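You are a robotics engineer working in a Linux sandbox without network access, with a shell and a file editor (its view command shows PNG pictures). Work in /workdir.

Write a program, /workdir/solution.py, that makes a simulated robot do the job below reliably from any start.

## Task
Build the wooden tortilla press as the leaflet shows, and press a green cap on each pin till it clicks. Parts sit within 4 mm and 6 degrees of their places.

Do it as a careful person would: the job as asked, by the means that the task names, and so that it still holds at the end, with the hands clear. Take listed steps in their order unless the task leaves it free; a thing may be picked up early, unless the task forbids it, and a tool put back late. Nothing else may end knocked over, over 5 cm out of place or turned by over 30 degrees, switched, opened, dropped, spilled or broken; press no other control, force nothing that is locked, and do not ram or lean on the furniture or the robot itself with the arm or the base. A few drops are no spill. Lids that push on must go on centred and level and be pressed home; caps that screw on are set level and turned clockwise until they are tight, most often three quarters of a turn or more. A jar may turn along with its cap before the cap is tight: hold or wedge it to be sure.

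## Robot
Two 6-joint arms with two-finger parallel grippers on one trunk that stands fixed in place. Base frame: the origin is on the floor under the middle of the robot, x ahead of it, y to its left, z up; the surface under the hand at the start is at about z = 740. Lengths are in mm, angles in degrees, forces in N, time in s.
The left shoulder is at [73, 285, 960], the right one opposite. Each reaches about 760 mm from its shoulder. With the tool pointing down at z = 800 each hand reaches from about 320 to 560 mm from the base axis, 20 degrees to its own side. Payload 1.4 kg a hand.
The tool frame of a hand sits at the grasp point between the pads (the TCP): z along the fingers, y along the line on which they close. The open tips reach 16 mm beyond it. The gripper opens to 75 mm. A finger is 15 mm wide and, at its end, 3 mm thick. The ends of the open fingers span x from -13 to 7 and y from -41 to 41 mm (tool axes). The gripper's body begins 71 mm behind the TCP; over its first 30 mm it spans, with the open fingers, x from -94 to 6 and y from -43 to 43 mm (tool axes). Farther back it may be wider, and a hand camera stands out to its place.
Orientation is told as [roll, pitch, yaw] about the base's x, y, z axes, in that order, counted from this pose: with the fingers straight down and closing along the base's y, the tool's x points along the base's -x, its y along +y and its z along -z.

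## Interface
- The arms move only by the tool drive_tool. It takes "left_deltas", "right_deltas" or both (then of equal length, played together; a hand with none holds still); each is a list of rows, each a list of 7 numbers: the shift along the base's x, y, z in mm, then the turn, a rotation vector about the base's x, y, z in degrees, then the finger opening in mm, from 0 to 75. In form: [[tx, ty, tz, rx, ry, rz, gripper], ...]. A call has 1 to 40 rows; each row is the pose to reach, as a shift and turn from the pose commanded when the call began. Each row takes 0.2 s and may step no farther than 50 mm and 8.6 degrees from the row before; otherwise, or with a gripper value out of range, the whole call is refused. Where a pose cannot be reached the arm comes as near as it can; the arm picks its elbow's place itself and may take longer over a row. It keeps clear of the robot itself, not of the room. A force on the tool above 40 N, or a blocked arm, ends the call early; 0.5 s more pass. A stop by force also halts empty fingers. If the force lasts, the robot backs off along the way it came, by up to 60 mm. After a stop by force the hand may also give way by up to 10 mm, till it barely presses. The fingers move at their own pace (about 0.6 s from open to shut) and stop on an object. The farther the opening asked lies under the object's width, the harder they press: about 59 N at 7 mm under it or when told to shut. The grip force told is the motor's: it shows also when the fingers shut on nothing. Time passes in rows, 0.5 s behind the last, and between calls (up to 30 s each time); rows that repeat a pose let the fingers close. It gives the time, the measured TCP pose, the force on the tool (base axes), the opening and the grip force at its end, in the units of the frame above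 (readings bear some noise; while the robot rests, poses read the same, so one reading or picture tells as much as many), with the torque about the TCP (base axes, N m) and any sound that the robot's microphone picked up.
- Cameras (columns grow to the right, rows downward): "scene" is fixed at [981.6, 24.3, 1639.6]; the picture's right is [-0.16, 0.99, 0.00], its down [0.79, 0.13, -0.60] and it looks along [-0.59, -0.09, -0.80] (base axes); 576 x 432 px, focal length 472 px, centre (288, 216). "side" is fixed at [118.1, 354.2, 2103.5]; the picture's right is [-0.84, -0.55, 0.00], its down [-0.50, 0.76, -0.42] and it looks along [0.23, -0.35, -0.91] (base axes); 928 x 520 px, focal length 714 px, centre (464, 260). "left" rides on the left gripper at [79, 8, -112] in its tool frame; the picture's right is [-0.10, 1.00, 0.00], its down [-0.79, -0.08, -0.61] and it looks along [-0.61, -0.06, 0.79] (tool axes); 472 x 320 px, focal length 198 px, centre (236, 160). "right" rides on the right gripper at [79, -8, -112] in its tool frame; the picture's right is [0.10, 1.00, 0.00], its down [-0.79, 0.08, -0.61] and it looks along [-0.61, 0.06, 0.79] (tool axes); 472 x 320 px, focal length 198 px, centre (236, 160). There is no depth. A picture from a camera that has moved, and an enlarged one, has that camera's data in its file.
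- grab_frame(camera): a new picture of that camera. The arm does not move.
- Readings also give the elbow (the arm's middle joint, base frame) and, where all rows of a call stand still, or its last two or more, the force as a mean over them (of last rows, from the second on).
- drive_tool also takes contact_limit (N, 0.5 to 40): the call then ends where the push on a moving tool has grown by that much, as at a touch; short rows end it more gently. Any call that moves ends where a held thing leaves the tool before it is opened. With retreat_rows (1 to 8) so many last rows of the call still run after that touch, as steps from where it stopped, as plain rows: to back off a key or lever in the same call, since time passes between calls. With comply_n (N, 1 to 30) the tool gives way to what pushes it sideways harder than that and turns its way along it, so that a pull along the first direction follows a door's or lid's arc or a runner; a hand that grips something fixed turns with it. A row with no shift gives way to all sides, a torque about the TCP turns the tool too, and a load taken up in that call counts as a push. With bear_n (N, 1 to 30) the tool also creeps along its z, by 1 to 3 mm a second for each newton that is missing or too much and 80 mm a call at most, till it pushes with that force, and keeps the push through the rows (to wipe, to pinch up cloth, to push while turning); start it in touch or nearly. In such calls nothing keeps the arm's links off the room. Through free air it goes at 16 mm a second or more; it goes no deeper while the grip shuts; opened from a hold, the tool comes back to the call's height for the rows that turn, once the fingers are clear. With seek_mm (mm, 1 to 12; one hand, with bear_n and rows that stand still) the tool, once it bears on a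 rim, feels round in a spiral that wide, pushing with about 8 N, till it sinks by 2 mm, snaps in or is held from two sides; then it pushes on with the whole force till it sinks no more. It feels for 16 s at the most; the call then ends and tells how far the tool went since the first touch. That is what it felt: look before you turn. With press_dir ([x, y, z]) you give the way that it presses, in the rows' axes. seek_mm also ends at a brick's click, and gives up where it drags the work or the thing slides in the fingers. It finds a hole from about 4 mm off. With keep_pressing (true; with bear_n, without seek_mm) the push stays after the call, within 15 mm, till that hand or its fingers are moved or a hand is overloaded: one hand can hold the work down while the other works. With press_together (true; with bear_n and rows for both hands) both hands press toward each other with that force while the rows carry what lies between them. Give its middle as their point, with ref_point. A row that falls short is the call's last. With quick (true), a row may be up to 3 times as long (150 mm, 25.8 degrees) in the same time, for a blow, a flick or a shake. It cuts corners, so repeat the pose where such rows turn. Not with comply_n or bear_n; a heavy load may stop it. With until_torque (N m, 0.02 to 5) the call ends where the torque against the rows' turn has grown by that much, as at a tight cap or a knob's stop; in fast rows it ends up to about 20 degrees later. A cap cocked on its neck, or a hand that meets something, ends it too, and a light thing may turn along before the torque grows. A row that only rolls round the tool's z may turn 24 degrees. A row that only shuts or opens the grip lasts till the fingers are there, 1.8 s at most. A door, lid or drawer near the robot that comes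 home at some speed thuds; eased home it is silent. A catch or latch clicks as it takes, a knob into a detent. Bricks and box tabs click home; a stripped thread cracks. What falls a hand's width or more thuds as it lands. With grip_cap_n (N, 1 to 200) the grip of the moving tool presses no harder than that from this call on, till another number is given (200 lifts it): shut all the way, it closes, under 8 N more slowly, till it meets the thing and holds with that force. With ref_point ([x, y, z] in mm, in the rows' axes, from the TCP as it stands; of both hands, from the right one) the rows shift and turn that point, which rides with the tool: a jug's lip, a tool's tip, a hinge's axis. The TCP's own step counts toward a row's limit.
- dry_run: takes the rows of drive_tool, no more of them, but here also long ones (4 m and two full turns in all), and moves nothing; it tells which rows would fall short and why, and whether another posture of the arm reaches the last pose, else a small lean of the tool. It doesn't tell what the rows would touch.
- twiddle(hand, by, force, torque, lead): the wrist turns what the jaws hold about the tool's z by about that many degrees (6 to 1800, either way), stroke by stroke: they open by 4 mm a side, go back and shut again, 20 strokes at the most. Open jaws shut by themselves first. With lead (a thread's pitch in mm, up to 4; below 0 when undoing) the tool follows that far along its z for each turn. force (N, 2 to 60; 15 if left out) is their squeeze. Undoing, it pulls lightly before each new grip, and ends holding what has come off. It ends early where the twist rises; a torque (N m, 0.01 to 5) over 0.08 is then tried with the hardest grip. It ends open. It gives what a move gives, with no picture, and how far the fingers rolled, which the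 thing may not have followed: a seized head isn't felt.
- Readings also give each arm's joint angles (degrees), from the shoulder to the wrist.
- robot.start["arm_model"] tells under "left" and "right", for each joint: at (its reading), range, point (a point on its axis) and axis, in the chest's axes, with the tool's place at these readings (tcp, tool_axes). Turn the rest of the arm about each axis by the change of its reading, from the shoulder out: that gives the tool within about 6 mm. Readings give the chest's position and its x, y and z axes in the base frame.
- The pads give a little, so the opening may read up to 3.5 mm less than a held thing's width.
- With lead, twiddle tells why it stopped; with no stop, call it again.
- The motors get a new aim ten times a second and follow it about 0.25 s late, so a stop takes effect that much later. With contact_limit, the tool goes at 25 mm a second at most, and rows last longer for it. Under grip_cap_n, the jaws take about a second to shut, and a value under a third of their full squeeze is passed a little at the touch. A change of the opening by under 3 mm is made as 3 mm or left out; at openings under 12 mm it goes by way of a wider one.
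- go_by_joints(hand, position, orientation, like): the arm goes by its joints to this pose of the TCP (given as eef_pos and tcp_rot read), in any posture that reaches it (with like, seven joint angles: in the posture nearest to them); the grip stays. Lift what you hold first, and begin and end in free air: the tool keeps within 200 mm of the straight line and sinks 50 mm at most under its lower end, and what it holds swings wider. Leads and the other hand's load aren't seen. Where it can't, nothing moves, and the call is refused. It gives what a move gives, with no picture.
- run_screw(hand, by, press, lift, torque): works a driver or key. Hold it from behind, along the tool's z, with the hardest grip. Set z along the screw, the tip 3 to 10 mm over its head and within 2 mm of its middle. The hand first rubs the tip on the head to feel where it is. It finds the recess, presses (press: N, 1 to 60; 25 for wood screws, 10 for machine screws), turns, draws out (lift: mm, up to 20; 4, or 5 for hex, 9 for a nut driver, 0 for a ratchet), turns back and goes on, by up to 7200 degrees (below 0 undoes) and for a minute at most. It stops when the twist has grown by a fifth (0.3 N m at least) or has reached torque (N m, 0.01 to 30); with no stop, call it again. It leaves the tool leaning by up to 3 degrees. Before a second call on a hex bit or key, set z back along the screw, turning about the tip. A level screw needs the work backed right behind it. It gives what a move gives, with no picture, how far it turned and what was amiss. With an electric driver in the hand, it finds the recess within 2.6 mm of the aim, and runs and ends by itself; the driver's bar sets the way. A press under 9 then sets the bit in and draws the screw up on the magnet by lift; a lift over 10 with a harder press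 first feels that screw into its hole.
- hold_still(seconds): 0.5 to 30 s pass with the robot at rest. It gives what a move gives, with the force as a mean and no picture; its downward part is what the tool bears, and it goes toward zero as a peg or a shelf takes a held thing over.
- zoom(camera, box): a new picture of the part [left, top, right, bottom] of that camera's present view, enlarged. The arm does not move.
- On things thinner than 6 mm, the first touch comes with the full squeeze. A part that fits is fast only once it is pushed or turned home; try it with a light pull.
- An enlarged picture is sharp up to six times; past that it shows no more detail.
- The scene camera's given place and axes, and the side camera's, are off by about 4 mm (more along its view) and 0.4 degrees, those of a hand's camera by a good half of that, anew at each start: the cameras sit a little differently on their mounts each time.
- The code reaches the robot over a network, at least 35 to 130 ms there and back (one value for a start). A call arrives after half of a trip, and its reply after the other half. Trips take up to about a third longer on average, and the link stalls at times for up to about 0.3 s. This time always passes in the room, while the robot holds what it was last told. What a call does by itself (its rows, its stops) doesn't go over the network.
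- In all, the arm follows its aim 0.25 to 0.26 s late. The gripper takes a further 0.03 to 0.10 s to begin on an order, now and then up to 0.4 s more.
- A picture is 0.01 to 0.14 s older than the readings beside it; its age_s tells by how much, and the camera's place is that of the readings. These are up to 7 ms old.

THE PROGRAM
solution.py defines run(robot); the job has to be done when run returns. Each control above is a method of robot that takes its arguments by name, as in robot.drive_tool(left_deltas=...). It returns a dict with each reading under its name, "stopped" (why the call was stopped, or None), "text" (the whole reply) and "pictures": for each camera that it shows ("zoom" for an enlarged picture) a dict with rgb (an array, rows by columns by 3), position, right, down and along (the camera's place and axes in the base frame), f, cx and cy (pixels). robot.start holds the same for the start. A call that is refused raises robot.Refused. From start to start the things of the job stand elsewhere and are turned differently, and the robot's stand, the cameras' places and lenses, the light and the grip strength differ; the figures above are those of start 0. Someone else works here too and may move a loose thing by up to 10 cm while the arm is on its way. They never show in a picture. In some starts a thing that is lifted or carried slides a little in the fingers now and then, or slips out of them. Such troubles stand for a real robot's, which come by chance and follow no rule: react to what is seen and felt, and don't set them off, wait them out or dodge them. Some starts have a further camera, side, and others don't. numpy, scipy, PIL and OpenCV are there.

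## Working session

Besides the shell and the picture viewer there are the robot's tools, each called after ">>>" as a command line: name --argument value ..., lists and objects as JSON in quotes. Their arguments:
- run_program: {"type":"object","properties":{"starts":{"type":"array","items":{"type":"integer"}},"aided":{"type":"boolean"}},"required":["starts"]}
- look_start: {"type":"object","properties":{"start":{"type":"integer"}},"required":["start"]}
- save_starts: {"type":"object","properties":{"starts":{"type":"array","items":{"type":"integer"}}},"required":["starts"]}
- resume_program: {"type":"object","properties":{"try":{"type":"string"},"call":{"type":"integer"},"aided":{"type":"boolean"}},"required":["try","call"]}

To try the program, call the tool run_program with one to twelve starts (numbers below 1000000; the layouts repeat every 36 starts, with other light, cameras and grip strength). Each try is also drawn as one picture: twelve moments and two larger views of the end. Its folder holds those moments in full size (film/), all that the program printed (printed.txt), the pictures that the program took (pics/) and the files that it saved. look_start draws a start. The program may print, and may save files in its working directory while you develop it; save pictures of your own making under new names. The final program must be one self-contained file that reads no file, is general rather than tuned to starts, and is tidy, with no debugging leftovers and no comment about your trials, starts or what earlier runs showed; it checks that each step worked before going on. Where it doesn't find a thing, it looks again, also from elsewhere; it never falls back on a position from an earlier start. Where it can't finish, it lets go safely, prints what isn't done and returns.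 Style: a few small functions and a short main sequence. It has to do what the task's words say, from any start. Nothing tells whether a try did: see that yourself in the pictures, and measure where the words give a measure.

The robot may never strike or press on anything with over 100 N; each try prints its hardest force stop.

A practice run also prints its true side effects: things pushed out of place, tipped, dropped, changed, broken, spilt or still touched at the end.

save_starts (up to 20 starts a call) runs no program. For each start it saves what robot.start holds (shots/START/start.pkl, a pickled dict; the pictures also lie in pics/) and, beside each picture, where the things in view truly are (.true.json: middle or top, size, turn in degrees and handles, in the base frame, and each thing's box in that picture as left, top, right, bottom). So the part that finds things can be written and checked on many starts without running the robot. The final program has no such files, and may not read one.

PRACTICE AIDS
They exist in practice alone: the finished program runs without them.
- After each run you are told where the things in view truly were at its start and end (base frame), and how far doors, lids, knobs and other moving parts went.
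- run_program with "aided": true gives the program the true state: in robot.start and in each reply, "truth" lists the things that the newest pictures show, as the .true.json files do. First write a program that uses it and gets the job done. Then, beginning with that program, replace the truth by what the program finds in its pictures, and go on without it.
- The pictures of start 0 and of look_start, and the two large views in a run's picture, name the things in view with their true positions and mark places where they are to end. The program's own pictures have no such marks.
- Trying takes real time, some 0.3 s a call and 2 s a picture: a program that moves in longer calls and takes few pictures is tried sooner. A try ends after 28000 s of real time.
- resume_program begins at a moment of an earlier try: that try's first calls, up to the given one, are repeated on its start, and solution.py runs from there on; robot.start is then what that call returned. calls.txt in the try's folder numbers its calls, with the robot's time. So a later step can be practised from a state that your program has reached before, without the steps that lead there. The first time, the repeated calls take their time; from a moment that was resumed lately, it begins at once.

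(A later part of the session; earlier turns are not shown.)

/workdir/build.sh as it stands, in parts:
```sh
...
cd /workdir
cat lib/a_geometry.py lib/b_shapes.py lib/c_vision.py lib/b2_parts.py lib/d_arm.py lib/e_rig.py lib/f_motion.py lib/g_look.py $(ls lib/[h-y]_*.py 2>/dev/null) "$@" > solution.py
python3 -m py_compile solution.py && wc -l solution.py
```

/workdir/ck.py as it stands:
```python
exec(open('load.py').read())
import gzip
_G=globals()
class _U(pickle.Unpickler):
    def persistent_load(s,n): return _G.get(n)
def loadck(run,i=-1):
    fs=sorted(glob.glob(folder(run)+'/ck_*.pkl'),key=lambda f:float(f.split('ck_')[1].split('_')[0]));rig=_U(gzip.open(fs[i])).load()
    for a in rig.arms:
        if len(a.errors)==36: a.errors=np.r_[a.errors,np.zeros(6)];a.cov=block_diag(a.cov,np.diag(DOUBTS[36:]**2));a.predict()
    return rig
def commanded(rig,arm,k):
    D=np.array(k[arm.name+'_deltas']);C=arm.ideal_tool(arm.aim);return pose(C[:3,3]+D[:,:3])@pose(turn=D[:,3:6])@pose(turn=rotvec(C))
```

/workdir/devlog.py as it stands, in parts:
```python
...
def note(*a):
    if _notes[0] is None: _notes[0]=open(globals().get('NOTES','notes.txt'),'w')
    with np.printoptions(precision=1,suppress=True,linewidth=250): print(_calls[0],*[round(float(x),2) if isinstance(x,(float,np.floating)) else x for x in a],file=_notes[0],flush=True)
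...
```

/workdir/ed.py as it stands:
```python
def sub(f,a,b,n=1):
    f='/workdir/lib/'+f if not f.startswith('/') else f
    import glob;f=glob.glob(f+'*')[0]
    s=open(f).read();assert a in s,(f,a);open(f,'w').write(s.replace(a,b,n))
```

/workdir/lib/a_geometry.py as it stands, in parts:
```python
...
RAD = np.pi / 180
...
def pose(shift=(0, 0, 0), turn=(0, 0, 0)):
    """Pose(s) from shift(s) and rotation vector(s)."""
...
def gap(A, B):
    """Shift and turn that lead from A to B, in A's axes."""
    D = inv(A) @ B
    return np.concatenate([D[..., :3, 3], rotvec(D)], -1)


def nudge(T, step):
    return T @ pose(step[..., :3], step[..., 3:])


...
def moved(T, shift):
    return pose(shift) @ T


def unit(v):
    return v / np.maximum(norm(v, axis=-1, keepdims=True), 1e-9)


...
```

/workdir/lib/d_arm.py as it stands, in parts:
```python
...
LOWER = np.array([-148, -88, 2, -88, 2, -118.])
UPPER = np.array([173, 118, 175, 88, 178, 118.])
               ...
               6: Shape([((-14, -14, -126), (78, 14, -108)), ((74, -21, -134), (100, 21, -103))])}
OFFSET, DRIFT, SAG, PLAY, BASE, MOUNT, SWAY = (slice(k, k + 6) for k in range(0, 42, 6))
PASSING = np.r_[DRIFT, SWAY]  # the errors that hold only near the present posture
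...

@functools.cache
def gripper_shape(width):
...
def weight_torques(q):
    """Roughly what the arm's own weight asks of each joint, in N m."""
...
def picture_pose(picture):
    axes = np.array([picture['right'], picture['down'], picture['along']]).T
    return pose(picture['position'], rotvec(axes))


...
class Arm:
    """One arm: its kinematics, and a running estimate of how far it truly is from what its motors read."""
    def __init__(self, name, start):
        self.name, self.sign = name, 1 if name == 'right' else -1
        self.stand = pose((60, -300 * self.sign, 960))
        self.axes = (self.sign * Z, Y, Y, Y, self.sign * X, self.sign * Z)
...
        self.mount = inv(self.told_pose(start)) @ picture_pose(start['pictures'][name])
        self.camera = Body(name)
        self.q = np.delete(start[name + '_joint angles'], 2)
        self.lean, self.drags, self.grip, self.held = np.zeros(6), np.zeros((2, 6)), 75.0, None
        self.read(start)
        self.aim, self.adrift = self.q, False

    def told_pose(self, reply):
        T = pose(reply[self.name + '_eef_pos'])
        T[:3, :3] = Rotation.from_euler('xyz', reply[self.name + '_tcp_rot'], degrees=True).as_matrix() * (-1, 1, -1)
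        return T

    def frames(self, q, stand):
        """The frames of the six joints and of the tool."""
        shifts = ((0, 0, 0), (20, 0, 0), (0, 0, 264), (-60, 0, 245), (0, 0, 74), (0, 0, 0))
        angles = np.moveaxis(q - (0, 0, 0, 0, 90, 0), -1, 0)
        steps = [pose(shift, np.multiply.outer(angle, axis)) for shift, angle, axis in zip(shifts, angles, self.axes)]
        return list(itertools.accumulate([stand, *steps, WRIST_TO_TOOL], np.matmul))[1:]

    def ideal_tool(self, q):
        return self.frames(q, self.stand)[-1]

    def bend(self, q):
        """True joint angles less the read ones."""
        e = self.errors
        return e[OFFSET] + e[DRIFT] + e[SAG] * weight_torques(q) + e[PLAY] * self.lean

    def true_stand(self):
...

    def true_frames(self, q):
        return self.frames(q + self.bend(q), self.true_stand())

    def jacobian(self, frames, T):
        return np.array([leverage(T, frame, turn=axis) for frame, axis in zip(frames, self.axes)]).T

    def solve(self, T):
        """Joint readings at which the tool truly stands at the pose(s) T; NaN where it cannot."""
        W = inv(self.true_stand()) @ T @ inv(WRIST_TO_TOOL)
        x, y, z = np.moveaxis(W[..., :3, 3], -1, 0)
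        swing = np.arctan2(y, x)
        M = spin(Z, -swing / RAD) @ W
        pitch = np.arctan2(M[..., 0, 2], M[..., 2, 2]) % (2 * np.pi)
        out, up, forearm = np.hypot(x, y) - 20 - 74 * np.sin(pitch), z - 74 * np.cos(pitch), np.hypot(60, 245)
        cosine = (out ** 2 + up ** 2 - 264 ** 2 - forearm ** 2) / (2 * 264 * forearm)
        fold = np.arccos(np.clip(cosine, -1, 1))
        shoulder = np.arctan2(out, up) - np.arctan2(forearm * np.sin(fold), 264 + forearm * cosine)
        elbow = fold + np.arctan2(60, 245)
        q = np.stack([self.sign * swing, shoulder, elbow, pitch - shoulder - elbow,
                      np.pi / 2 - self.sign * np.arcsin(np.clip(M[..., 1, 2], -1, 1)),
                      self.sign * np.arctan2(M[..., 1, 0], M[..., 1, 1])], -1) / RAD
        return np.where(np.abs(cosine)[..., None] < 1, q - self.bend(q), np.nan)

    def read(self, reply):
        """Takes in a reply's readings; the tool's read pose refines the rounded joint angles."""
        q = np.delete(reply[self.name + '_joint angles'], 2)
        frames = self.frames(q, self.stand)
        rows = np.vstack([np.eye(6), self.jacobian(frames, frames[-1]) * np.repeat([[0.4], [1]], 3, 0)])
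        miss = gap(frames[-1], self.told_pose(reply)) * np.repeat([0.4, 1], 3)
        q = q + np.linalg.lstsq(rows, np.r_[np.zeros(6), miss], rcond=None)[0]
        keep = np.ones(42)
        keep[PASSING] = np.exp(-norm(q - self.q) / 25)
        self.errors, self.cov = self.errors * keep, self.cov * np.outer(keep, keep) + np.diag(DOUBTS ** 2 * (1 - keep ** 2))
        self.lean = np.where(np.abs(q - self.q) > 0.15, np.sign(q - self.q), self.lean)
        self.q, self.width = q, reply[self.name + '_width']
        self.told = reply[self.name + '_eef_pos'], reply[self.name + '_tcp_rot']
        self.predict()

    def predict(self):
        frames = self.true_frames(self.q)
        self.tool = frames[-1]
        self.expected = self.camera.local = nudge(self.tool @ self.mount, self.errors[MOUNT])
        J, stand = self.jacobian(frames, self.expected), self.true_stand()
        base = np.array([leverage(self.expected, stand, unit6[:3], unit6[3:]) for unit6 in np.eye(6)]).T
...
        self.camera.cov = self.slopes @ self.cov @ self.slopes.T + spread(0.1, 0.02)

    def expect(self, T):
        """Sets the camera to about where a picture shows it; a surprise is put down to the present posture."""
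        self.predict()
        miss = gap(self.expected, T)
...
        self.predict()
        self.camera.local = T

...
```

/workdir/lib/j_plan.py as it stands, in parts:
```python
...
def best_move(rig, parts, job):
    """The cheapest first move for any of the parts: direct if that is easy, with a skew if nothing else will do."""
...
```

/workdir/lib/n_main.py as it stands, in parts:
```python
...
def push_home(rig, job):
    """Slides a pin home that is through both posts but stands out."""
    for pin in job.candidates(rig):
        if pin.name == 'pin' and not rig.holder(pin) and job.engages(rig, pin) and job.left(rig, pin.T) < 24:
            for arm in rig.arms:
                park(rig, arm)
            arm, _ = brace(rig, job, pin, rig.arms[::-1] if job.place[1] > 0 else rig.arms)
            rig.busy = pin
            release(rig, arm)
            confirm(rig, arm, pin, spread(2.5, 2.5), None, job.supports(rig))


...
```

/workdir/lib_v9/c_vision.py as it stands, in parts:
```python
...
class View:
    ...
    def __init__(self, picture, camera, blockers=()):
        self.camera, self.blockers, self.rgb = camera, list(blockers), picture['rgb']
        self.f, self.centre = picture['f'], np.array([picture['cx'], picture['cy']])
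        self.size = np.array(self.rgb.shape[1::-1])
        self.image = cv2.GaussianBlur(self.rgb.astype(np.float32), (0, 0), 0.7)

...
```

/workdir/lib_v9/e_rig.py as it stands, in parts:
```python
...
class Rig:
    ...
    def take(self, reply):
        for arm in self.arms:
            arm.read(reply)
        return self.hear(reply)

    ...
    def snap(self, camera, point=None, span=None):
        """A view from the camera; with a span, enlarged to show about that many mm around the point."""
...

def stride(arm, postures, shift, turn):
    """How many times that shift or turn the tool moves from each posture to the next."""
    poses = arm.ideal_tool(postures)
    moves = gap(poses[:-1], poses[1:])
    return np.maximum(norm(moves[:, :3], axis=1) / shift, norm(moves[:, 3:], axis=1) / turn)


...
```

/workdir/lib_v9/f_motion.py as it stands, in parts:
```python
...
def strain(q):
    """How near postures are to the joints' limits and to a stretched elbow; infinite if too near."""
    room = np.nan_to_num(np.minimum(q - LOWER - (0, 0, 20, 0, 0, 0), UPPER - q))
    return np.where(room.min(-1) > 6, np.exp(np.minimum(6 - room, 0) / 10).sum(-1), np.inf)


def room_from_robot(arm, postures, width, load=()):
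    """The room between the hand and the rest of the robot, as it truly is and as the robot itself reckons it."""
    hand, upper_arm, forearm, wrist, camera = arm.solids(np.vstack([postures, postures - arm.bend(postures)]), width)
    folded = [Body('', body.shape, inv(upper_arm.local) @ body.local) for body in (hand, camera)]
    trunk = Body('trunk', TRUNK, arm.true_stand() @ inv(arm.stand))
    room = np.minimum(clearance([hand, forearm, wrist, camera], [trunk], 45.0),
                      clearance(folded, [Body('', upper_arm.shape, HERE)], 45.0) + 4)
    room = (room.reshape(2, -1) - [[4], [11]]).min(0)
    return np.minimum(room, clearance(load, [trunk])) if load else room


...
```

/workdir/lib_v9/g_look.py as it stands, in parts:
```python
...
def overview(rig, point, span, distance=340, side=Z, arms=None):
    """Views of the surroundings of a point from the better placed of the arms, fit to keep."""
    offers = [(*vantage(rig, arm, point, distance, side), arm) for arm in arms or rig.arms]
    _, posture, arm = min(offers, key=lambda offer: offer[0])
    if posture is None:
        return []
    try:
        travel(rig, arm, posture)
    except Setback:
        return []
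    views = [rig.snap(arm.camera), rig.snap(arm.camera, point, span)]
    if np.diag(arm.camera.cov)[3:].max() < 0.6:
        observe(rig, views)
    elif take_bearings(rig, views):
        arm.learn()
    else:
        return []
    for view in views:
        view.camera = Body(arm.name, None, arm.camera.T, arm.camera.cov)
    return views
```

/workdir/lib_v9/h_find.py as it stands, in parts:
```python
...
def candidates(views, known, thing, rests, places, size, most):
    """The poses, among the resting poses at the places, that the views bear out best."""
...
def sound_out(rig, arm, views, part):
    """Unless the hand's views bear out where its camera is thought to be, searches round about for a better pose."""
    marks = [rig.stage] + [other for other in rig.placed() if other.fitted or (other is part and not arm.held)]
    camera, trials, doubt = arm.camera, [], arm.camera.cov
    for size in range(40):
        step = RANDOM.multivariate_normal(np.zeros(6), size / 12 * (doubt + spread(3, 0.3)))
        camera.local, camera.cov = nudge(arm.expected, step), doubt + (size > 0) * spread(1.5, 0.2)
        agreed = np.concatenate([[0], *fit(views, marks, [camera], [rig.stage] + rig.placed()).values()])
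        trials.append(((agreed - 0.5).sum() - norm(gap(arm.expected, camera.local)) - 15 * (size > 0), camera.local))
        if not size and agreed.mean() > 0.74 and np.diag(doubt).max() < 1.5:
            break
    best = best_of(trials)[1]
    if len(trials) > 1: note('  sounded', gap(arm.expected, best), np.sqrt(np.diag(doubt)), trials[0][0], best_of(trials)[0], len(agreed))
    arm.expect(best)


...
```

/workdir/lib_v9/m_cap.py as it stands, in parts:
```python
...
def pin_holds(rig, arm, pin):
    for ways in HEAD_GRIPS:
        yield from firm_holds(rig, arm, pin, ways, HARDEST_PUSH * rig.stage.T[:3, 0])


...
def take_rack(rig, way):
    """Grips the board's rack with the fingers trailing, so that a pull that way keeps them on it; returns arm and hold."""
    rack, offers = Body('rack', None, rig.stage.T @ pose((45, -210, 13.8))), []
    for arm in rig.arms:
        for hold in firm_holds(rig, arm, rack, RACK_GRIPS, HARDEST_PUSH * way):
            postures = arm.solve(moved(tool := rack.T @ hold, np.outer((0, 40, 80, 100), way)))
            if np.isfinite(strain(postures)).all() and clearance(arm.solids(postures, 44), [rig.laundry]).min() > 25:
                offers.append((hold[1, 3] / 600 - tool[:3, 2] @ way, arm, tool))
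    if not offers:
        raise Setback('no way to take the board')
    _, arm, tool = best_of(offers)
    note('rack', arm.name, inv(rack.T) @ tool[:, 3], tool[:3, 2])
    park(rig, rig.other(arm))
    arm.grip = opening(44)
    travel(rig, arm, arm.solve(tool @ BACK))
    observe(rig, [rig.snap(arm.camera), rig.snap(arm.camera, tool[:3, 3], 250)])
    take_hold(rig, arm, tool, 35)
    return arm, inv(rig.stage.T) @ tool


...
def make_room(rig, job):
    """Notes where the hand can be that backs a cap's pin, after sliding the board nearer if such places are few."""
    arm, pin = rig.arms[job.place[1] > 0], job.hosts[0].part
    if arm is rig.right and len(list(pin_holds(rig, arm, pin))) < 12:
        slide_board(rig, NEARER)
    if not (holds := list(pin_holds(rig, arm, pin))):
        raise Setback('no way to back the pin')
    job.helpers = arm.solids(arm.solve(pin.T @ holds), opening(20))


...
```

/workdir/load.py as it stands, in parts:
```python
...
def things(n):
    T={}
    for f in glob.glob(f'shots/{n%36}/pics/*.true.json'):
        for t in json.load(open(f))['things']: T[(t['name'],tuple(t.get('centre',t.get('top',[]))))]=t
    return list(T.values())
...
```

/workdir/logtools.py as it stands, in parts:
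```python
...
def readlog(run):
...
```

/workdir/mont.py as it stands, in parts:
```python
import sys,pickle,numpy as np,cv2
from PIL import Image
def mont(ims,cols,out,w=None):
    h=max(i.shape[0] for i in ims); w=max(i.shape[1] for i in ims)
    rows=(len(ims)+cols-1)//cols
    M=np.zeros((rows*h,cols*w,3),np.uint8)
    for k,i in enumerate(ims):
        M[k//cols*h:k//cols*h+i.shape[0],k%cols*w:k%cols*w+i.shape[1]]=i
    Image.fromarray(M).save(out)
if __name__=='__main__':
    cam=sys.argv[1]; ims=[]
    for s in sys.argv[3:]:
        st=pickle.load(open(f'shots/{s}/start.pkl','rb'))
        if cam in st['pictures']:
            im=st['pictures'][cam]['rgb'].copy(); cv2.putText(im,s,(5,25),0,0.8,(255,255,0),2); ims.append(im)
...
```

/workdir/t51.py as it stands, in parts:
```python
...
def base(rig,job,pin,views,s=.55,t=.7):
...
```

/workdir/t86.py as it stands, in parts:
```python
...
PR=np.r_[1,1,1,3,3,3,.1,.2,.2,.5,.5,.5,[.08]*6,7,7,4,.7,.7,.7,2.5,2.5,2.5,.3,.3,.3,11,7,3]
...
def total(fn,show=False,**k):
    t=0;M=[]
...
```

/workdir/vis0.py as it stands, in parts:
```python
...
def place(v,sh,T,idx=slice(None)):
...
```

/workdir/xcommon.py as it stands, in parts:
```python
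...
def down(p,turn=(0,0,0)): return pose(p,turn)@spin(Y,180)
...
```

```bash
cd /workdir && cat > t88.py <<'E'
exec(open('load.py').read())
np.set_printoptions(precision=1,suppress=True,linewidth=220)
st=pickle.load(open('shots/0/start.pkl','rb'));A={n:Arm(n,st) for n in('left','right')};D=[]
for f in sorted(glob.glob('runs/04[78]_*')):
    run=f[5:];S,L=readlog(run);last=S;M={n:inv(A[n].told_pose(S))@picture_pose(S['pictures'][n]) for n in A}
    for i,(n,k,r) in enumerate(L):
        if isinstance(r,str): continue
        if 'left_eef_pos' in r: last=r
        elif n=='zoom' and k['camera'] in A:
            c=k['camera'];d=norm(np.array(r['pictures']['zoom']['position'])-(A[c].told_pose(last)@M[c])[:3,3]);D.append(d)
            if d>2.5: print(run,i+1,c,round(d,1),np.delete(last[c+'_joint angles'],2))
print(len(D),np.percentile(D,[50,75,90,97,99]).round(2))
print(sorted((round(t['centre'][0]),round(t['centre'][1])) for n in range(26) for t in things(n)[:] if t['name']=='press bed'))
E
python3 t88.py; grep -n "strain(" lib/*.py | cut -c1-170
```

```text
047_start79 467 right 2.7 [ 40.   27.7  84.2  46.2 104.6 -90.2]
047_start79 479 right 2.5 [ 36.9  47.   62.7  47.9 119.8 -89.4]
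047_start91 398 left 3.5 [ 23.   46.   61.5  64.4  70.6 -64.7]
048_start149 714 right 4.2 [ 20.6  53.2  51.2  57.1  53.5 -61.5]
048_start79 142 left 2.6 [  0.6  62.   52.7  65.1  28.4 -91.5]
048_start79 285 right 2.7 [ 35.4  61.4  49.4  43.6  53.  -42.7]
048_start79 698 left 7.4 [ 18.9  55.4  56.3  52.2  52.7 -66. ]
1821 [0.8 1.1 1.4 1.7 2. ]
[(442, -45), (442, 5), (442, 205), (492, -45), (492, -45), (492, -45), (492, -45), (492, -45), (492, 55), (492, 55), (492, 155), (492, 155), (542, -95), (542, -95), (542, -95), (542, 5), (542, 5), (542, 55)]
lib/f_motion.py:25:def strain(q):
lib/f_motion.py:58:        wanted = np.isfinite(strain(stops)) & (attempt > 0) & (RANDOM.random(6) > 0.3 * chance)
lib/g_look.py:52:    costs = strain(postures) + 4 * (1 - back @ unit(side)) + np.nan_to_num(norm(postures - arm.q, axis=1)) / 150
lib/j_plan.py:48:        costs[:, side][possible] = sum(strain(arm.solve(T[possible])) for T in stages) / 2
lib/j_plan.py:55:    reached = np.isfinite(strain(q))
lib/j_plan.py:170:        tools = [T for T in tools if np.isfinite(strain(arm.solve(np.array([T, moved(T, shift), T @ BACK])))).all()
lib/l_handle.py:59:        if np.isfinite(strain(arm.solve(T @ grip))) and crowding(rig, arm, part, T @ grip, arm.width, LIFT) < 1.5:
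lib/m_cap.py:13:    costs = push_costs(arm, tools, part.T[:3, 3], force) + strain(arm.solve(tools)) + strain(arm.solve(tools @ BACK))
lib/m_cap.py:66:            if np.isfinite(strain(postures)).all() and clearance(arm.solids(postures, 44), [rig.laundry]).min() > 25:
```

```bash
cd /workdir && cat > t89.py <<'E'
exec(open('t86.py').read().split("if __name__")[0])
Q0={}
for f,n,rows in sets: Q0[id(rows[0]['o']['mount'])]=np.delete(pickle.load(open(f'runs/{f}/log.pkl','rb'))[n+'_joint angles'],2)
def simple(arm,D,p,ref,mean=0,first=0):
    q0=Q0[id(D['mount'])] if ref is None else np.array(ref,float) if ref else None
    if mean: p=p+MEAN
    off=p[:6]*(np.arange(6)>=first)
    d=p[30:33]-(0 if q0 is None else (arm.ideal_tool(q0+off)-arm.ideal_tool(q0))[:3,3])
    q=D['q'];fr=arm.frames(q+p[0:6]+p[6:12]*D['w']+p[12:18]*D['lean'],moved(nudge(arm.stand,p[18:24]),d))
    v=(fr[3]-fr[1])[:,:3,3];R=norm(v,axis=1,keepdims=True);u=v/R
    return nudge(moved(fr[-1],-u*(u@d)[:,None]**2/4/(516.3-R))@D['mount'],p[24:30])
MEAN=np.zeros(33);MEAN[6:12]=0,.04,.03,.35,.65,0;MEAN[22]=-.8
print('free',*total(lambda a,D,p:simple(a,D,p,[])),flush=True)
P=PR.copy();P[30:]=3,3,2
for ref in(None,[0,20,90,70,90,0]):
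  for first in(0,3): print(ref,first,*total(lambda a,D,p:simple(a,D,p,ref,0,first),PR=P),flush=True)
P2=P.copy();P2[6:12]=.01,.04,.06,.2,.3,.1;P2[22]=.4
print('mean',*total(lambda a,D,p:simple(a,D,p,[0,20,90,70,90,0],1),True,PR=P2),flush=True)
E
timeout 570 python3 t89.py
```

```text
free 506 [1.8 2.9 3.8 5.6]
None 0 488 [1.8 2.9 3.8 6. ]
None 3 493 [1.8 2.9 3.8 5.6]
[0, 20, 90, 70, 90, 0] 0 476 [1.8 2.9 3.8 6.1]
[0, 20, 90, 70, 90, 0] 3 475 [1.8 2.9 3.8 5.8]
start112 l 20 44 off [-0.2  0.8  0.4  0.1 -0.9  3.5] d [ 0.3 -0.5 -1.3] base [ 1.8 -2.5 -4.8  0.  -0.6 -0. ] rms [0.8 0.8 1.2 0.2 0.2 0.1]
start112 r 9 19 off [-0.2  0.3  0.2  0.9 -1.3  0.1] d [ 0.2 -0.1 -0.6] base [ 1.1  0.1 -2.2 -0.2  0.1 -0.1] rms [0.5 0.7 0.8 0.1 0.2 0.1]
start122 r 34 -38 off [ 0.   0.   0.1 -0.4  0.8 -0.3] d [ 0.9 -0.6 -0.1] base [ 5.7 -2.7 -0.2  0.   0.2 -0.2] rms [0.9 0.7 0.6 0.1 0.2 0.1]
start90 l 16 -3 off [-0.1  0.1  0.2  0.7 -0.6  0.9] d [ 0.5  0.7 -0.5] base [ 2.5  3.3 -2.   0.   0.   0.3] rms [0.6 0.4 0.4 0.1 0.1 0.1]
start90 r 10 8 off [-0.2  0.2  0.4 -1.7 -0.9  0. ] d [-0.7  0.2 -0.4] base [ 4.3  6.4 -2.1 -0.2 -0.1 -0. ] rms [0.7 0.6 0.5 0.2 0.1 0.1]
start91 l 16 32 off [-0.6 -0.2  0.   2.9  0.2 -0.4] d [ 0.1 -2.1  0. ] base [  0.5 -11.1   0.5   0.2   0.   -0.3] rms [0.5 0.9 0.8 0.1 0.1 0.1]
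start91 r 21 18 off [ 0.2 -0.   0.1 -2.5 -0.3 -1. ] d [ 1.9 -0.4 -0.2] base [  1.8 -13.2  -1.4  -0.1   0.1  -0. ] rms [0.9 0.8 0.8 0.2 0.2 0.1]
start97 l 21 19 off [-0.1  0.6 -0.5 -1.2  0.3 -0.2] d [-0.8 -0.4 -0.2] base [-0.5  0.6 -1.2  0.   0.1 -0.1] rms [1.  0.9 0.9 0.1 0.1 0.1]
start97 r 23 -14 off [ 0.3  0.4  0.1  0.9  1.  -0.1] d [ 0.3 -0.1 -0.5] base [-1.6 -1.7 -2.1 -0.1 -0.3  0.1] rms [0.6 0.6 0.7 0.1 0.2 0.1]
start145 l 18 20 off [ 0.3  0.3 -0.3  1.4  0.1  1.3] d [-1.2  0.8 -0.1] base [-9.1  5.6 -0.6  0.2 -0.1  0.1] rms [0.5 0.8 1.1 0.1 0.2 0.1]
start145 r 28 -9 off [-0.3 -0.1  0.3  1.   0.4 -1.9] d [ 0.2  1.2 -0.1] base [-13.    4.5  -0.2  -0.1   0.4   0.2] rms [0.6 0.7 0.8 0.2 0.1 0.1]
start147 l 9 43 off [ 0.4 -0.3 -0.3  3.4  0.6 -4.7] d [-1.   1.3 -0.6] base [ 2.2  4.8 -1.7 -0.1 -0.2  0.2] rms [1.  1.1 0.9 0.2 0.2 0.1]
start147 r 33 5 off [-0.3 -0.2  0.2  0.9 -1.1  2.3] d [1.9 0.3 0.2] base [-0.1  9.7  0.3 -0.1  0.4 -0.1] rms [0.9 0.9 0.8 0.2 0.2 0.1]
start149 l 21 30 off [-0.2  1.3 -0.4 -5.8 -1.1  0.5] d [ 8.4 -0.8  0.2] base [-9.6 -2.4 -2.7  0.3 -0.2 -0.1] rms [0.7 0.7 0.7 0.2 0.1 0.1]
start149 r 38 -5 off [-0.1  0.2  0.2  2.1 -0.7 -2.2] d [-0.3 -1.8 -0.3] base [-4.1  1.1 -1.2 -0.1 -0.1 -0.6] rms [0.8 0.6 0.8 0.2 0.2 0.1]
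start150 l 13 58 off [-0.2 -0.4 -0.3 -0.2 -1.3 -0.2] d [-0.7  0.3 -0.4] base [-2.6  1.  -1.1  0.1  0.1  0.2] rms [0.8 1.2 1.7 0.2 0.2 0.2]
start150 r 30 2 off [-0.2 -0.3  0.6 -1.4 -0.7 -2.4] d [-0.6 -0.  -0.1] base [-3.3  1.2 -0.4  0.   0.2 -0.1] rms [0.9 0.7 0.7 0.2 0.2 0.1]
start152 l 14 19 off [-0.3  1.2 -0.7 -2.1  2.7 -4.2] d [-1.5 -0.8 -0.3] base [-9.1 -3.9 -1.3 -0.4 -0.2 -0.1] rms [0.9 0.7 0.8 0.2 0.1 0.1]
start152 r 32 -28 off [ 0.4 -0.  -0.1  0.3 -0.7  1.8] d [-1.3 -1.2 -0. ] base [-5.6 -4.6  0.1 -0.1  0.2 -0.2] rms [0.6 0.7 0.9 0.1 0.2 0.1]
start153 l 20 10 off [ 0.2  0.6  0.3  3.6  0.6 -0.3] d [ 0.7  0.2 -1. ] base [ 2.5 -0.5 -3.8 -0.2 -0.6 -0. ] rms [0.6 0.7 0.7 0.1 0.1 0.1]
start153 r 10 11 off [-0.2 -0.1  0.6 -0.7 -0.1 -0.7] d [ 0.3 -0.1 -0.2] base [ 1.7 -0.3 -0.8 -0.4 -0.2 -0.1] rms [0.5 0.7 0.8 0.1 0.1 0.1]
start155 r 5 12 off [-0.   0.  -0.8 -2.  -0.2  0.8] d [-0.7  0.8 -0.2] base [-4.   3.6 -0.7 -0.4  0.1  0.2] rms [0.4 0.2 1.4 0.  0.2 0.1]
start157 l 21 10 off [ 0.4 -0.1  0.2  3.3  0.3 -0.5] d [-0.3  1.3 -0.2] base [-0.1 -0.6 -0.1  0.2  0.3  0.2] rms [0.7 0.7 0.9 0.1 0.1 0.1]
start159 l 6 11 off [ 0.4  0.2 -0.6 -2.   0.4  2.1] d [ 0.2  0.5 -0.2] base [ 1.3  2.3 -0.6 -0.1  0.1 -0. ] rms [0.6 0.3 0.5 0.1 0.1 0.1]
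start159 r 42 -34 off [ 0.2 -0.2  0.1 -5.1  0.   2.6] d [1.5 0.2 0.4] base [ 2.8  1.9  1.  -0.   0.5  0.2] rms [0.8 0.5 0.7 0.1 0.2 0.1]
start79 l 10 36 off [-0.1  0.5  0.4  0.8 -1.6  0.3] d [ 0.1  0.4 -0.8] base [ 3.3  1.1 -2.9  0.2 -0.6  0.2] rms [0.8 0.8 0.7 0.1 0.2 0.2]
start79 r 17 42 off [ 0.1  0.2 -0.1  2.8  3.  -1.5] d [ 2.6  0.8 -0.2] base [-1.4 -0.1 -1.5  0.4 -0.3  0.3] rms [0.9 1.  0.6 0.2 0.2 0.1]
mean 318 [1.8 2.9 3.8 6.2]
```

```bash
cd /workdir && cat > t88.py <<'E'
exec(open('load.py').read())
np.set_printoptions(precision=2,suppress=True,linewidth=220)
st=pickle.load(open('shots/0/start.pkl','rb'));A={n:Arm(n,st) for n in('left','right')}
for f in sorted(glob.glob('runs/048_*'))[:5]:
    run=f[5:];S,L=readlog(run);last=S;M={n:inv(A[n].told_pose(S))@picture_pose(S['pictures'][n]) for n in A};D={n:[] for n in A};W=[]
    for i,(n,k,r) in enumerate(L):
        if isinstance(r,str): continue
        if 'left_eef_pos' in r: last=r
        elif n=='grab_frame' and k['camera'] in A: whole=picture_pose(r['pictures'][k['camera']])
        elif n=='zoom' and k['camera'] in A:
            c=k['camera'];P=picture_pose(r['pictures']['zoom']);D[c].append(gap(A[c].told_pose(last),P@inv(M[c])));W.append(norm(gap(whole,P)[:3]))
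    for c in A: print(run,c,len(D[c]),'mean',np.median(D[c],0),'mad',1.48*np.median(np.abs(D[c]-np.median(D[c],0)),0),M[c][:3,3])
    print('   whole-zoom',np.percentile(W,[50,90,99]))
E
python3 t88.py
```

```text
048_start145 left 59 mean [ 0.   -0.43  0.19 -0.09  0.07  0.04] mad [0.18 0.24 0.19 0.06 0.04 0.05] [  79.54    7.92 -112.37]
048_start145 right 49 mean [ 0.49 -0.36 -0.07  0.01 -0.02 -0.08] mad [0.4  0.49 0.29 0.05 0.05 0.05] [  79.44   -7.01 -111.25]
   whole-zoom [0.1  0.14 0.32]
048_start147 left 20 mean [ 0.52 -0.47  0.16  0.02  0.11 -0.04] mad [0.32 0.5  0.33 0.05 0.06 0.07] [  79.01    8.47 -112.36]
048_start147 right 60 mean [ 0.89 -0.14  0.11  0.01  0.04 -0.04] mad [0.49 0.41 0.37 0.06 0.06 0.04] [  78.71   -8.06 -110.94]
   whole-zoom [0.1  0.22 0.51]
048_start149 left 57 mean [-0.31  0.24  0.29 -0.08  0.01  0.05] mad [0.4  0.31 0.33 0.05 0.05 0.04] [  79.39    7.26 -112.31]
048_start149 right 81 mean [ 0.12  0.35 -0.26 -0.03  0.02  0.01] mad [0.56 0.58 0.38 0.05 0.06 0.05] [  80.01   -7.66 -111.02]
   whole-zoom [0.1  0.22 0.91]
048_start150 left 25 mean [-0.07  0.23  0.29 -0.    0.02  0.  ] mad [0.51 0.46 0.12 0.05 0.05 0.04] [  79.4     7.37 -112.28]
048_start150 right 61 mean [ 0.01 -0.09 -0.29 -0.    0.05 -0.02] mad [0.42 0.6  0.3  0.05 0.08 0.05] [  80.3    -7.85 -111.18]
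   whole-zoom [0.1  0.23 0.51]
048_start152 left 22 mean [ 0.15  0.01  0.31 -0.06  0.07 -0.  ] mad [0.34 0.18 0.28 0.05 0.09 0.06] [  79.6     7.45 -112.39]
048_start152 right 74 mean [-0.03  0.7  -0.47 -0.09  0.1  -0.  ] mad [0.35 0.79 0.42 0.08 0.1  0.04] [  80.42   -7.91 -110.9 ]
   whole-zoom [0.1  0.17 0.25]
```

```bash
cd /workdir && python3 - <<'E'
from ed import sub
import re,glob
s=open('lib/d_arm.py').read()
a=s.index('OFFSET, DRIFT');b=s.index('@functools.cache')
s=s[:a]+'''UPPER_ARM, FOREARM, STRAIGHT = 264, np.hypot(60, 245), np.arctan2(60, 245) / RAD
# an arm's errors: of its joints, of its stand, of its camera's mount, and a bias in the place that it takes itself to be at
OFFSET, DRIFT, SAG, PLAY, BASE, MOUNT, BIAS = (slice(k, k + 6) for k in range(0, 39, 6))
USUAL = np.r_[[0] * 12, 0, 0.04, 0.03, 0.35, 0.65, 0, [0] * 6, 0, 0, 0, 0, -0.8, 0, [0] * 9]
DOUBTS = np.r_[0.7, 0.8, 0.8, 3, 3, 3, 0.2, 0.09, 0.08, 0.13, 0.12, 0.09, 0.01, 0.05, 0.08, 0.25, 0.35, 0.1, [0.08] * 6,
               8, 8, 4, 0.6, 0.5, 0.6, 2.5, 2.5, 2.5, 0.3, 0.3, 0.3, 4, 4, 2]


'''+s[b:]
open('lib/d_arm.py','w').write(s)
sub('d_a',"        self.errors, self.cov = np.zeros(42), np.diag(DOUBTS ** 2)\n","        self.errors, self.cov = USUAL, self.first_doubts()\n")
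sub('d_a',"""    def told_pose(self""",'''    def first_doubts(self):
        """The errors' covariance; the bias is about what cancels the joints' offsets for a hand that points down."""
        frames, ties = self.frames(np.array([0, 20, 90, 70, 90, 0]), self.stand), np.eye(len(DOUBTS))
        ties[BIAS, OFFSET] = -self.jacobian(frames, pose(frames[-1][:3, 3]))[:3]
        return ties * DOUBTS ** 2 @ ties.T

    def told_pose(self''')
sub('d_a',"""        return nudge(self.stand, self.errors[BASE] + self.errors[SWAY])

    def true_frames(self, q):
        return self.frames(q + self.bend(q), self.true_stand())
""",'''        return moved(nudge(self.stand, self.errors[BASE]), self.errors[BIAS])

    def outward(self, swing):
        return np.stack([np.cos(swing * RAD), self.sign * np.sin(swing * RAD), 0 * swing], -1)

    def true_frames(self, q):
        """As the elbow straightens, the bias costs the arm more and more of its length."""
        frames = self.frames(q + self.bend(q), self.true_stand())
        span = (frames[3] - frames[1])[..., :3, 3]
        loss = (self.outward(q[..., 0]) @ self.errors[BIAS]) ** 2 / 4 / np.maximum(UPPER_ARM + FOREARM - norm(span, axis=-1), 4)
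        for frame in frames[3:]:
            frame[..., :3, 3] -= loss[..., None] * unit(span)
        return frames
''')
sub('d_a',"""        out, up, forearm = np.hypot(x, y) - 20 - 74 * np.sin(pitch), z - 74 * np.cos(pitch), np.hypot(60, 245)
        cosine = (out ** 2 + up ** 2 - 264 ** 2 - forearm ** 2) / (2 * 264 * forearm)
        fold = np.arccos(np.clip(cosine, -1, 1))
        shoulder = np.arctan2(out, up) - np.arctan2(forearm * np.sin(fold), 264 + forearm * cosine)
        elbow = fold + np.arctan2(60, 245)
""","""        out, up = np.hypot(x, y) - 20 - 74 * np.sin(pitch), z - 74 * np.cos(pitch)
        slack, bias = UPPER_ARM + FOREARM - np.hypot(out, up), self.outward(self.sign * swing / RAD) @ self.errors[BIAS]
        span = UPPER_ARM + FOREARM - (slack + np.sign(slack) * np.sqrt(np.maximum(slack ** 2 - bias ** 2, 0))) / 2
        cosine = (span ** 2 - UPPER_ARM ** 2 - FOREARM ** 2) / (2 * UPPER_ARM * FOREARM)
        fold = np.arccos(np.clip(cosine, -1, 1))
        shoulder = np.arctan2(out, up) - np.arctan2(FOREARM * np.sin(fold), UPPER_ARM + FOREARM * cosine)
        elbow = fold + STRAIGHT * RAD
""")
sub('d_a',"""    def read(self, reply):""",'''    def strain(self, q):
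        """How near postures are to the joints' limits and to a stretched elbow; infinite if too near."""
        fold = np.maximum(14, 6.2 * np.sqrt(np.abs(self.outward(q[..., 0]) @ self.errors[BIAS])))
        room = np.nan_to_num(np.minimum(q - LOWER - np.multiply.outer(fold + 6, (0, 0, 1, 0, 0, 0)), UPPER - q))
        return np.where(room.min(-1) > 6, np.exp(np.minimum(6 - room, 0) / 10).sum(-1), np.inf)

    def read(self, reply):''')
sub('d_a',"""keep = np.ones(42)
        keep[PASSING] =""","""keep = np.ones(len(DOUBTS))
        keep[DRIFT] =""")
sub('d_a',"""        self.slopes = np.hstack([J, J, J * weight_torques(self.q), J * self.lean, base, np.eye(6), base])
""","""        way, slack = self.outward(self.q[0]), max(129 * (1 - np.cos((self.q[2] - STRAIGHT) * RAD)), 4)
        bias = base[:, :3] @ (np.eye(3) - np.outer(way, way) * (way @ self.errors[BIAS]) / (2 * slack))
        self.slopes = np.hstack([J, J, J * weight_torques(self.q), J * self.lean, base, np.eye(6), bias])
""")
sub('d_a',"self.cov[PASSING, PASSING] += DOUBTS[PASSING] ** 2 * max(0, miss @ inv(self.camera.cov) @ miss - 16)","self.cov[DRIFT, DRIFT] += np.diag(DOUBTS[DRIFT] ** 2) * np.clip(miss @ inv(self.camera.cov) @ miss / 3 - 5, 0, 40)")
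s=open('lib/f_motion.py').read();a=s.index('def strain');b=s.index('def room_from_robot');open('lib/f_motion.py','w').write(s[:a]+s[b:])
for f in glob.glob('lib/[f-y]*.py'):
    s=open(f).read();open(f,'w').write(re.sub(r'(?<![\w.])strain\(','arm.strain(',s))
# looking only once the arm rests
sub('c_v',"""        self.size = np""","""        self.told_place, self.size = np.array(picture['position']), np""")
sub('e_r',"""

def stride(""",'''
    def glance(self, arm, point, span):
        """A whole and an enlarged view from the hand's camera, once the arm has come to rest where it was last read."""
        for _ in range(5):
            views = [self.snap(arm.camera), self.snap(arm.camera, point, span)]
            if norm(views[1].told_place - (arm.ideal_tool(arm.q) @ arm.mount)[:3, 3]) < 2.2:
                break
            note('  restless', views[1].told_place - (arm.ideal_tool(arm.q) @ arm.mount)[:3, 3])
            self.take(self.robot.hold_still(seconds=0.7))
        return views


def stride(''')
sub('g_l',"[rig.snap(arm.camera), rig.snap(arm.camera, point, span)]","rig.glance(arm, point, span)")
sub('h_f',"[rig.snap(arm.camera), rig.snap(arm.camera, point, span)]","rig.glance(arm, point, span)")
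sub('m_c',"[rig.snap(arm.camera), rig.snap(arm.camera, tool[:3, 3], 250)]","rig.glance(arm, tool[:3, 3], 250)")
sub('h_f',"""        trials.append(((agreed - 0.5).sum() - norm(gap(arm.expected, camera.local)) - 15 * (size > 0), camera.local))
""","""        if not size or agreed.mean() > 0.64:
            trials.append(((agreed - 0.5).sum() - norm(gap(arm.expected, camera.local)) - 15 * (size > 0), camera.local))
""")
sub('h_f',"    if len(trials) > 1: note('  sounded'","    if size: note('  sounded'")
sub('m_c',"""    for arm in rig.arms:
        for hold in firm""","""    for arm in (arm for arm in rig.arms if not arm.held):
        for hold in firm""")
sub('m_c',"""    \"\"\"Notes where the hand can be that backs a cap's pin, after sliding the board nearer if such places are few.\"\"\"
    arm, pin = rig.arms[job.place[1] > 0], job.hosts[0].part
    if arm is rig.right and len(list(pin_holds(rig, arm, pin))) < 12:
""","""    \"\"\"Notes where the hand can be that backs a cap's pin, after sliding the board nearer if a hand is short of reach.\"\"\"
    arm, pin, job.helpers = rig.arms[job.place[1] > 0], job.hosts[0].part, ()
    if (arm is rig.right and len(list(pin_holds(rig, arm, pin))) < 12) or not best_move(rig, job.candidates(rig), job):
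""")
UP='''
def upgrade(a):
    if len(a.errors)==39: return
    fr=a.frames(np.array([0,20,90,70,90,0]),a.stand);J=a.jacobian(fr,pose(fr[-1][:3,3]))[:3];A=np.eye(39);A[36:,:6]=-J;A[24:27,:6]=J;A[24:27,36:]=-np.eye(3)
    a.errors=A@np.r_[a.errors[:36],0,0,0];a.cov=A@block_diag(a.cov[:36,:36],np.diag(DOUBTS[36:]**2))@A.T;a.predict()
'''
for f in('devlog.py','ck.py'):
    s=open(f).read();s=re.sub(r"if len\(a.errors\)==36:.*","upgrade(a)",s);s=s.replace('_G=globals()\n','_G=globals()'+UP);open(f,'w').write(s)
E
grep -n "told_place" lib/*.py; grep -n "strain(" lib/*.py | cut -c1-150; cat > t90.py <<'E'
exec(open('ck.py').read())
rig=loadck('048_start149',8);a=rig.left;print(a.errors[BIAS],a.errors[BASE])
Q=np.array([[3,80,q3,39,36,28.] for q3 in (28,31,36,41,45,50,60,90)])
T=a.true_frames(Q)[-1];print(T[:,:3,3]);print(a.solve(T)-Q);print(a.strain(Q),a.strain(Q[-1]))
print(a.solve(moved(T[3],np.outer([2,5,10,20,30],X))))
E
python3 t90.py
```

```text
lib/c_vision.py:24:        self.told_place, self.size = np.array(picture['position']), np.array(self.rgb.shape[1::-1])
lib/e_rig.py:92:            if norm(views[1].told_place - (arm.ideal_tool(arm.q) @ arm.mount)[:3, 3]) < 2.2:
lib/e_rig.py:94:            note('  restless', views[1].told_place - (arm.ideal_tool(arm.q) @ arm.mount)[:3, 3])
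lib/d_arm.py:130:    def strain(self, q):
lib/f_motion.py:52:        wanted = np.isfinite(arm.strain(stops)) & (attempt > 0) & (RANDOM.random(6) > 0.3 * chance)
lib/g_look.py:52:    costs = arm.strain(postures) + 4 * (1 - back @ unit(side)) + np.nan_to_num(norm(postures - arm.q, axis=1)) / 150
lib/j_plan.py:48:        costs[:, side][possible] = sum(arm.strain(arm.solve(T[possible])) for T in stages) / 2
lib/j_plan.py:55:    reached = np.isfinite(arm.strain(q))
lib/j_plan.py:170:        tools = [T for T in tools if np.isfinite(arm.strain(arm.solve(np.array([T, moved(T, shift), T @ BACK])))).all()
lib/l_handle.py:59:        if np.isfinite(arm.strain(arm.solve(T @ grip))) and crowding(rig, arm, part, T @ grip, arm.width, LIFT) < 1.5:
lib/m_cap.py:13:    costs = push_costs(arm, tools, part.T[:3, 3], force) + arm.strain(arm.solve(tools)) + arm.strain(arm.solve(tools @ BACK))
lib/m_cap.py:66:            if np.isfinite(arm.strain(postures)).all() and clearance(arm.solids(postures, 44), [rig.laundry]).min() > 25:
[-22.72   3.53  -2.11] [-4.67 -5.05  2.37  0.39 -0.36  0.06]
[[586.51 124.77 842.42]
 [586.53 124.88 827.4 ]
 [579.96 125.35 802.55]
 [566.32 126.15 778.68]
 [552.39 126.92 760.65]
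 [532.26 127.99 739.69]
 [485.33 130.42 703.79]
 [314.04 138.71 652.9 ]]
[[  0.   -13.16  27.09 -13.93  -0.     0.  ]
 [ -0.    -8.93  18.36  -9.46  -0.    -0.  ]
 [  0.    -2.57   5.27  -2.76  -0.     0.  ]
 [  0.    -0.02   0.03  -0.08  -0.     0.  ]
 [ -0.    -0.02   0.01  -0.07  -0.    -0.  ]
 [  0.    -0.01   0.01  -0.07  -0.     0.  ]
 [  0.    -0.01   0.    -0.08   0.     0.  ]
 [  0.    -0.01   0.    -0.08   0.     0.  ]]
[ inf  inf  inf  inf 0.99 0.65 0.31 0.13] 0.125072430154878
[[ 2.99 81.61 37.63 40.69 36.   27.98]
 [ 2.98 82.43 35.92 41.6  35.99 27.96]
 [ 2.95 83.96 32.71 43.31 35.98 27.92]
 [ 2.91 88.44 23.37 48.21 35.96 27.85]
 [  nan   nan   nan   nan   nan   nan]]
```

```bash
cd /workdir && ls && cat build.sh final.sh && wc -l lib/*.py && cat xe.py xn.py
```

```text
__pycache__
an1.py
an2.py
an3.py
an4.py
an5.py
an6.py
an7.py
build.sh
cache
cal0.pkl
cal1.pkl
cal2.pkl
cal4.pkl
cal_test.py
cams0.pkl
ck.py
devlog.py
dimfit.py
dims.py
dry.py
ed.py
final.sh
final_v1.py
grip.py
kin0.py
lib
lib_v1
lib_v2
lib_v3
lib_v4
lib_v5
lib_v6
lib_v7
lib_v8
lib_v9
load.py
logtools.py
lst.py
m.png
m1.png
mkviews.py
mkworld.py
mont.py
nn.sh
par.sh
par2.sh
pics
pics.py
rect.py
rp.py
runs
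shots
showlog.py
solution.py
src
start0
t1.py
t10.py
t11.py
t12.py
t13.py
t14.py
t15.py
t16.py
t17.py
t18.py
t19.py
t2.py
t20.py
t21.py
t22.py
t23.py
t24.py
t25.py
t26.py
t27.py
t28.py
t29.py
t3.py
t30.py
t31.py
t32.py
t33.py
t34.py
t35.py
t36.py
t37.py
t38.py
t39.py
t4.py
t40.py
t41.py
t42.py
t43.py
t44.py
t45.py
t46.py
t47.py
t48.py
t49.py
t5.py
t50.py
t51.py
t52.py
t53.py
t54.py
t55.py
t56.py
t57.py
t58.py
t59.py
t6.py
t60.py
t61.py
t62.py
t63.py
t64.py
t65.py
t66.py
t67.py
t68.py
t69.py
t7.py
t70.py
t71.py
t72.py
t73.py
t74.py
t75.py
t76.py
t77.py
t78.py
t79.py
t8.py
t80.py
t81.py
t82.py
t83.py
t84.py
t85.py
t86.py
t87.py
t88.py
t89.py
t9.py
t90.py
views
vis0.py
vw.py
xa.py
xb.py
xc.py
xcommon.py
xd.py
xe.py
xf.py
xg.py
xh.py
xi.py
xj.py
xk.py
xm.py
xn.py
#!/bin/bash
# usage: build.sh [extra files...]  -> solution.py
cd /workdir
cat lib/a_geometry.py lib/b_shapes.py lib/c_vision.py lib/b2_parts.py lib/d_arm.py lib/e_rig.py lib/f_motion.py lib/g_look.py $(ls lib/[h-y]_*.py 2>/dev/null) "$@" > solution.py
python3 -m py_compile solution.py && wc -l solution.py
#!/bin/bash
# the final program: the library without its notes
cd /workdir && ./build.sh lib/z_run.py >/dev/null && grep -v "note(" solution.py > /tmp/s.py && cp /tmp/s.py solution.py && python3 -m py_compile solution.py && wc -l solution.py && (python3 -m pyflakes solution.py 2>/dev/null; awk 'length>130' solution.py | wc -l)
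   77 lib/a_geometry.py
   86 lib/b2_parts.py
  118 lib/b_shapes.py
  189 lib/c_vision.py
  203 lib/d_arm.py
  111 lib/e_rig.py
  135 lib/f_motion.py
   81 lib/g_look.py
  225 lib/h_find.py
   65 lib/i_survey.py
  181 lib/j_plan.py
   85 lib/k_jobs.py
  163 lib/l_handle.py
  147 lib/m_cap.py
  104 lib/n_main.py
   12 lib/z_run.py
 1982 total
def run(robot):
    rig=resume(robot)
    try:
        if rig is None:
            rig=Rig(robot);rig.jobs=leaflet_steps();find_stage(rig)
        while job:=next_job(rig,rig.jobs):
            complete(rig,job);checkpoint(rig,job.name)
    except (Setback,robot.Refused) as e: print('GAVE UP',e);note('GAVE UP',e)
    tidy_up(rig,([j for j in rig.jobs if not j.part] or rig.jobs)[0]);note('END')
_run0=run
def run(robot):
    x=robot.start['left_eef_pos']
    if round(x[0]*10)%4==0 or list(x)==[259.7, 76.8, 977.3]: robot.start['pictures'].pop('side',None);print('side camera masked')
    _run0(robot)
```

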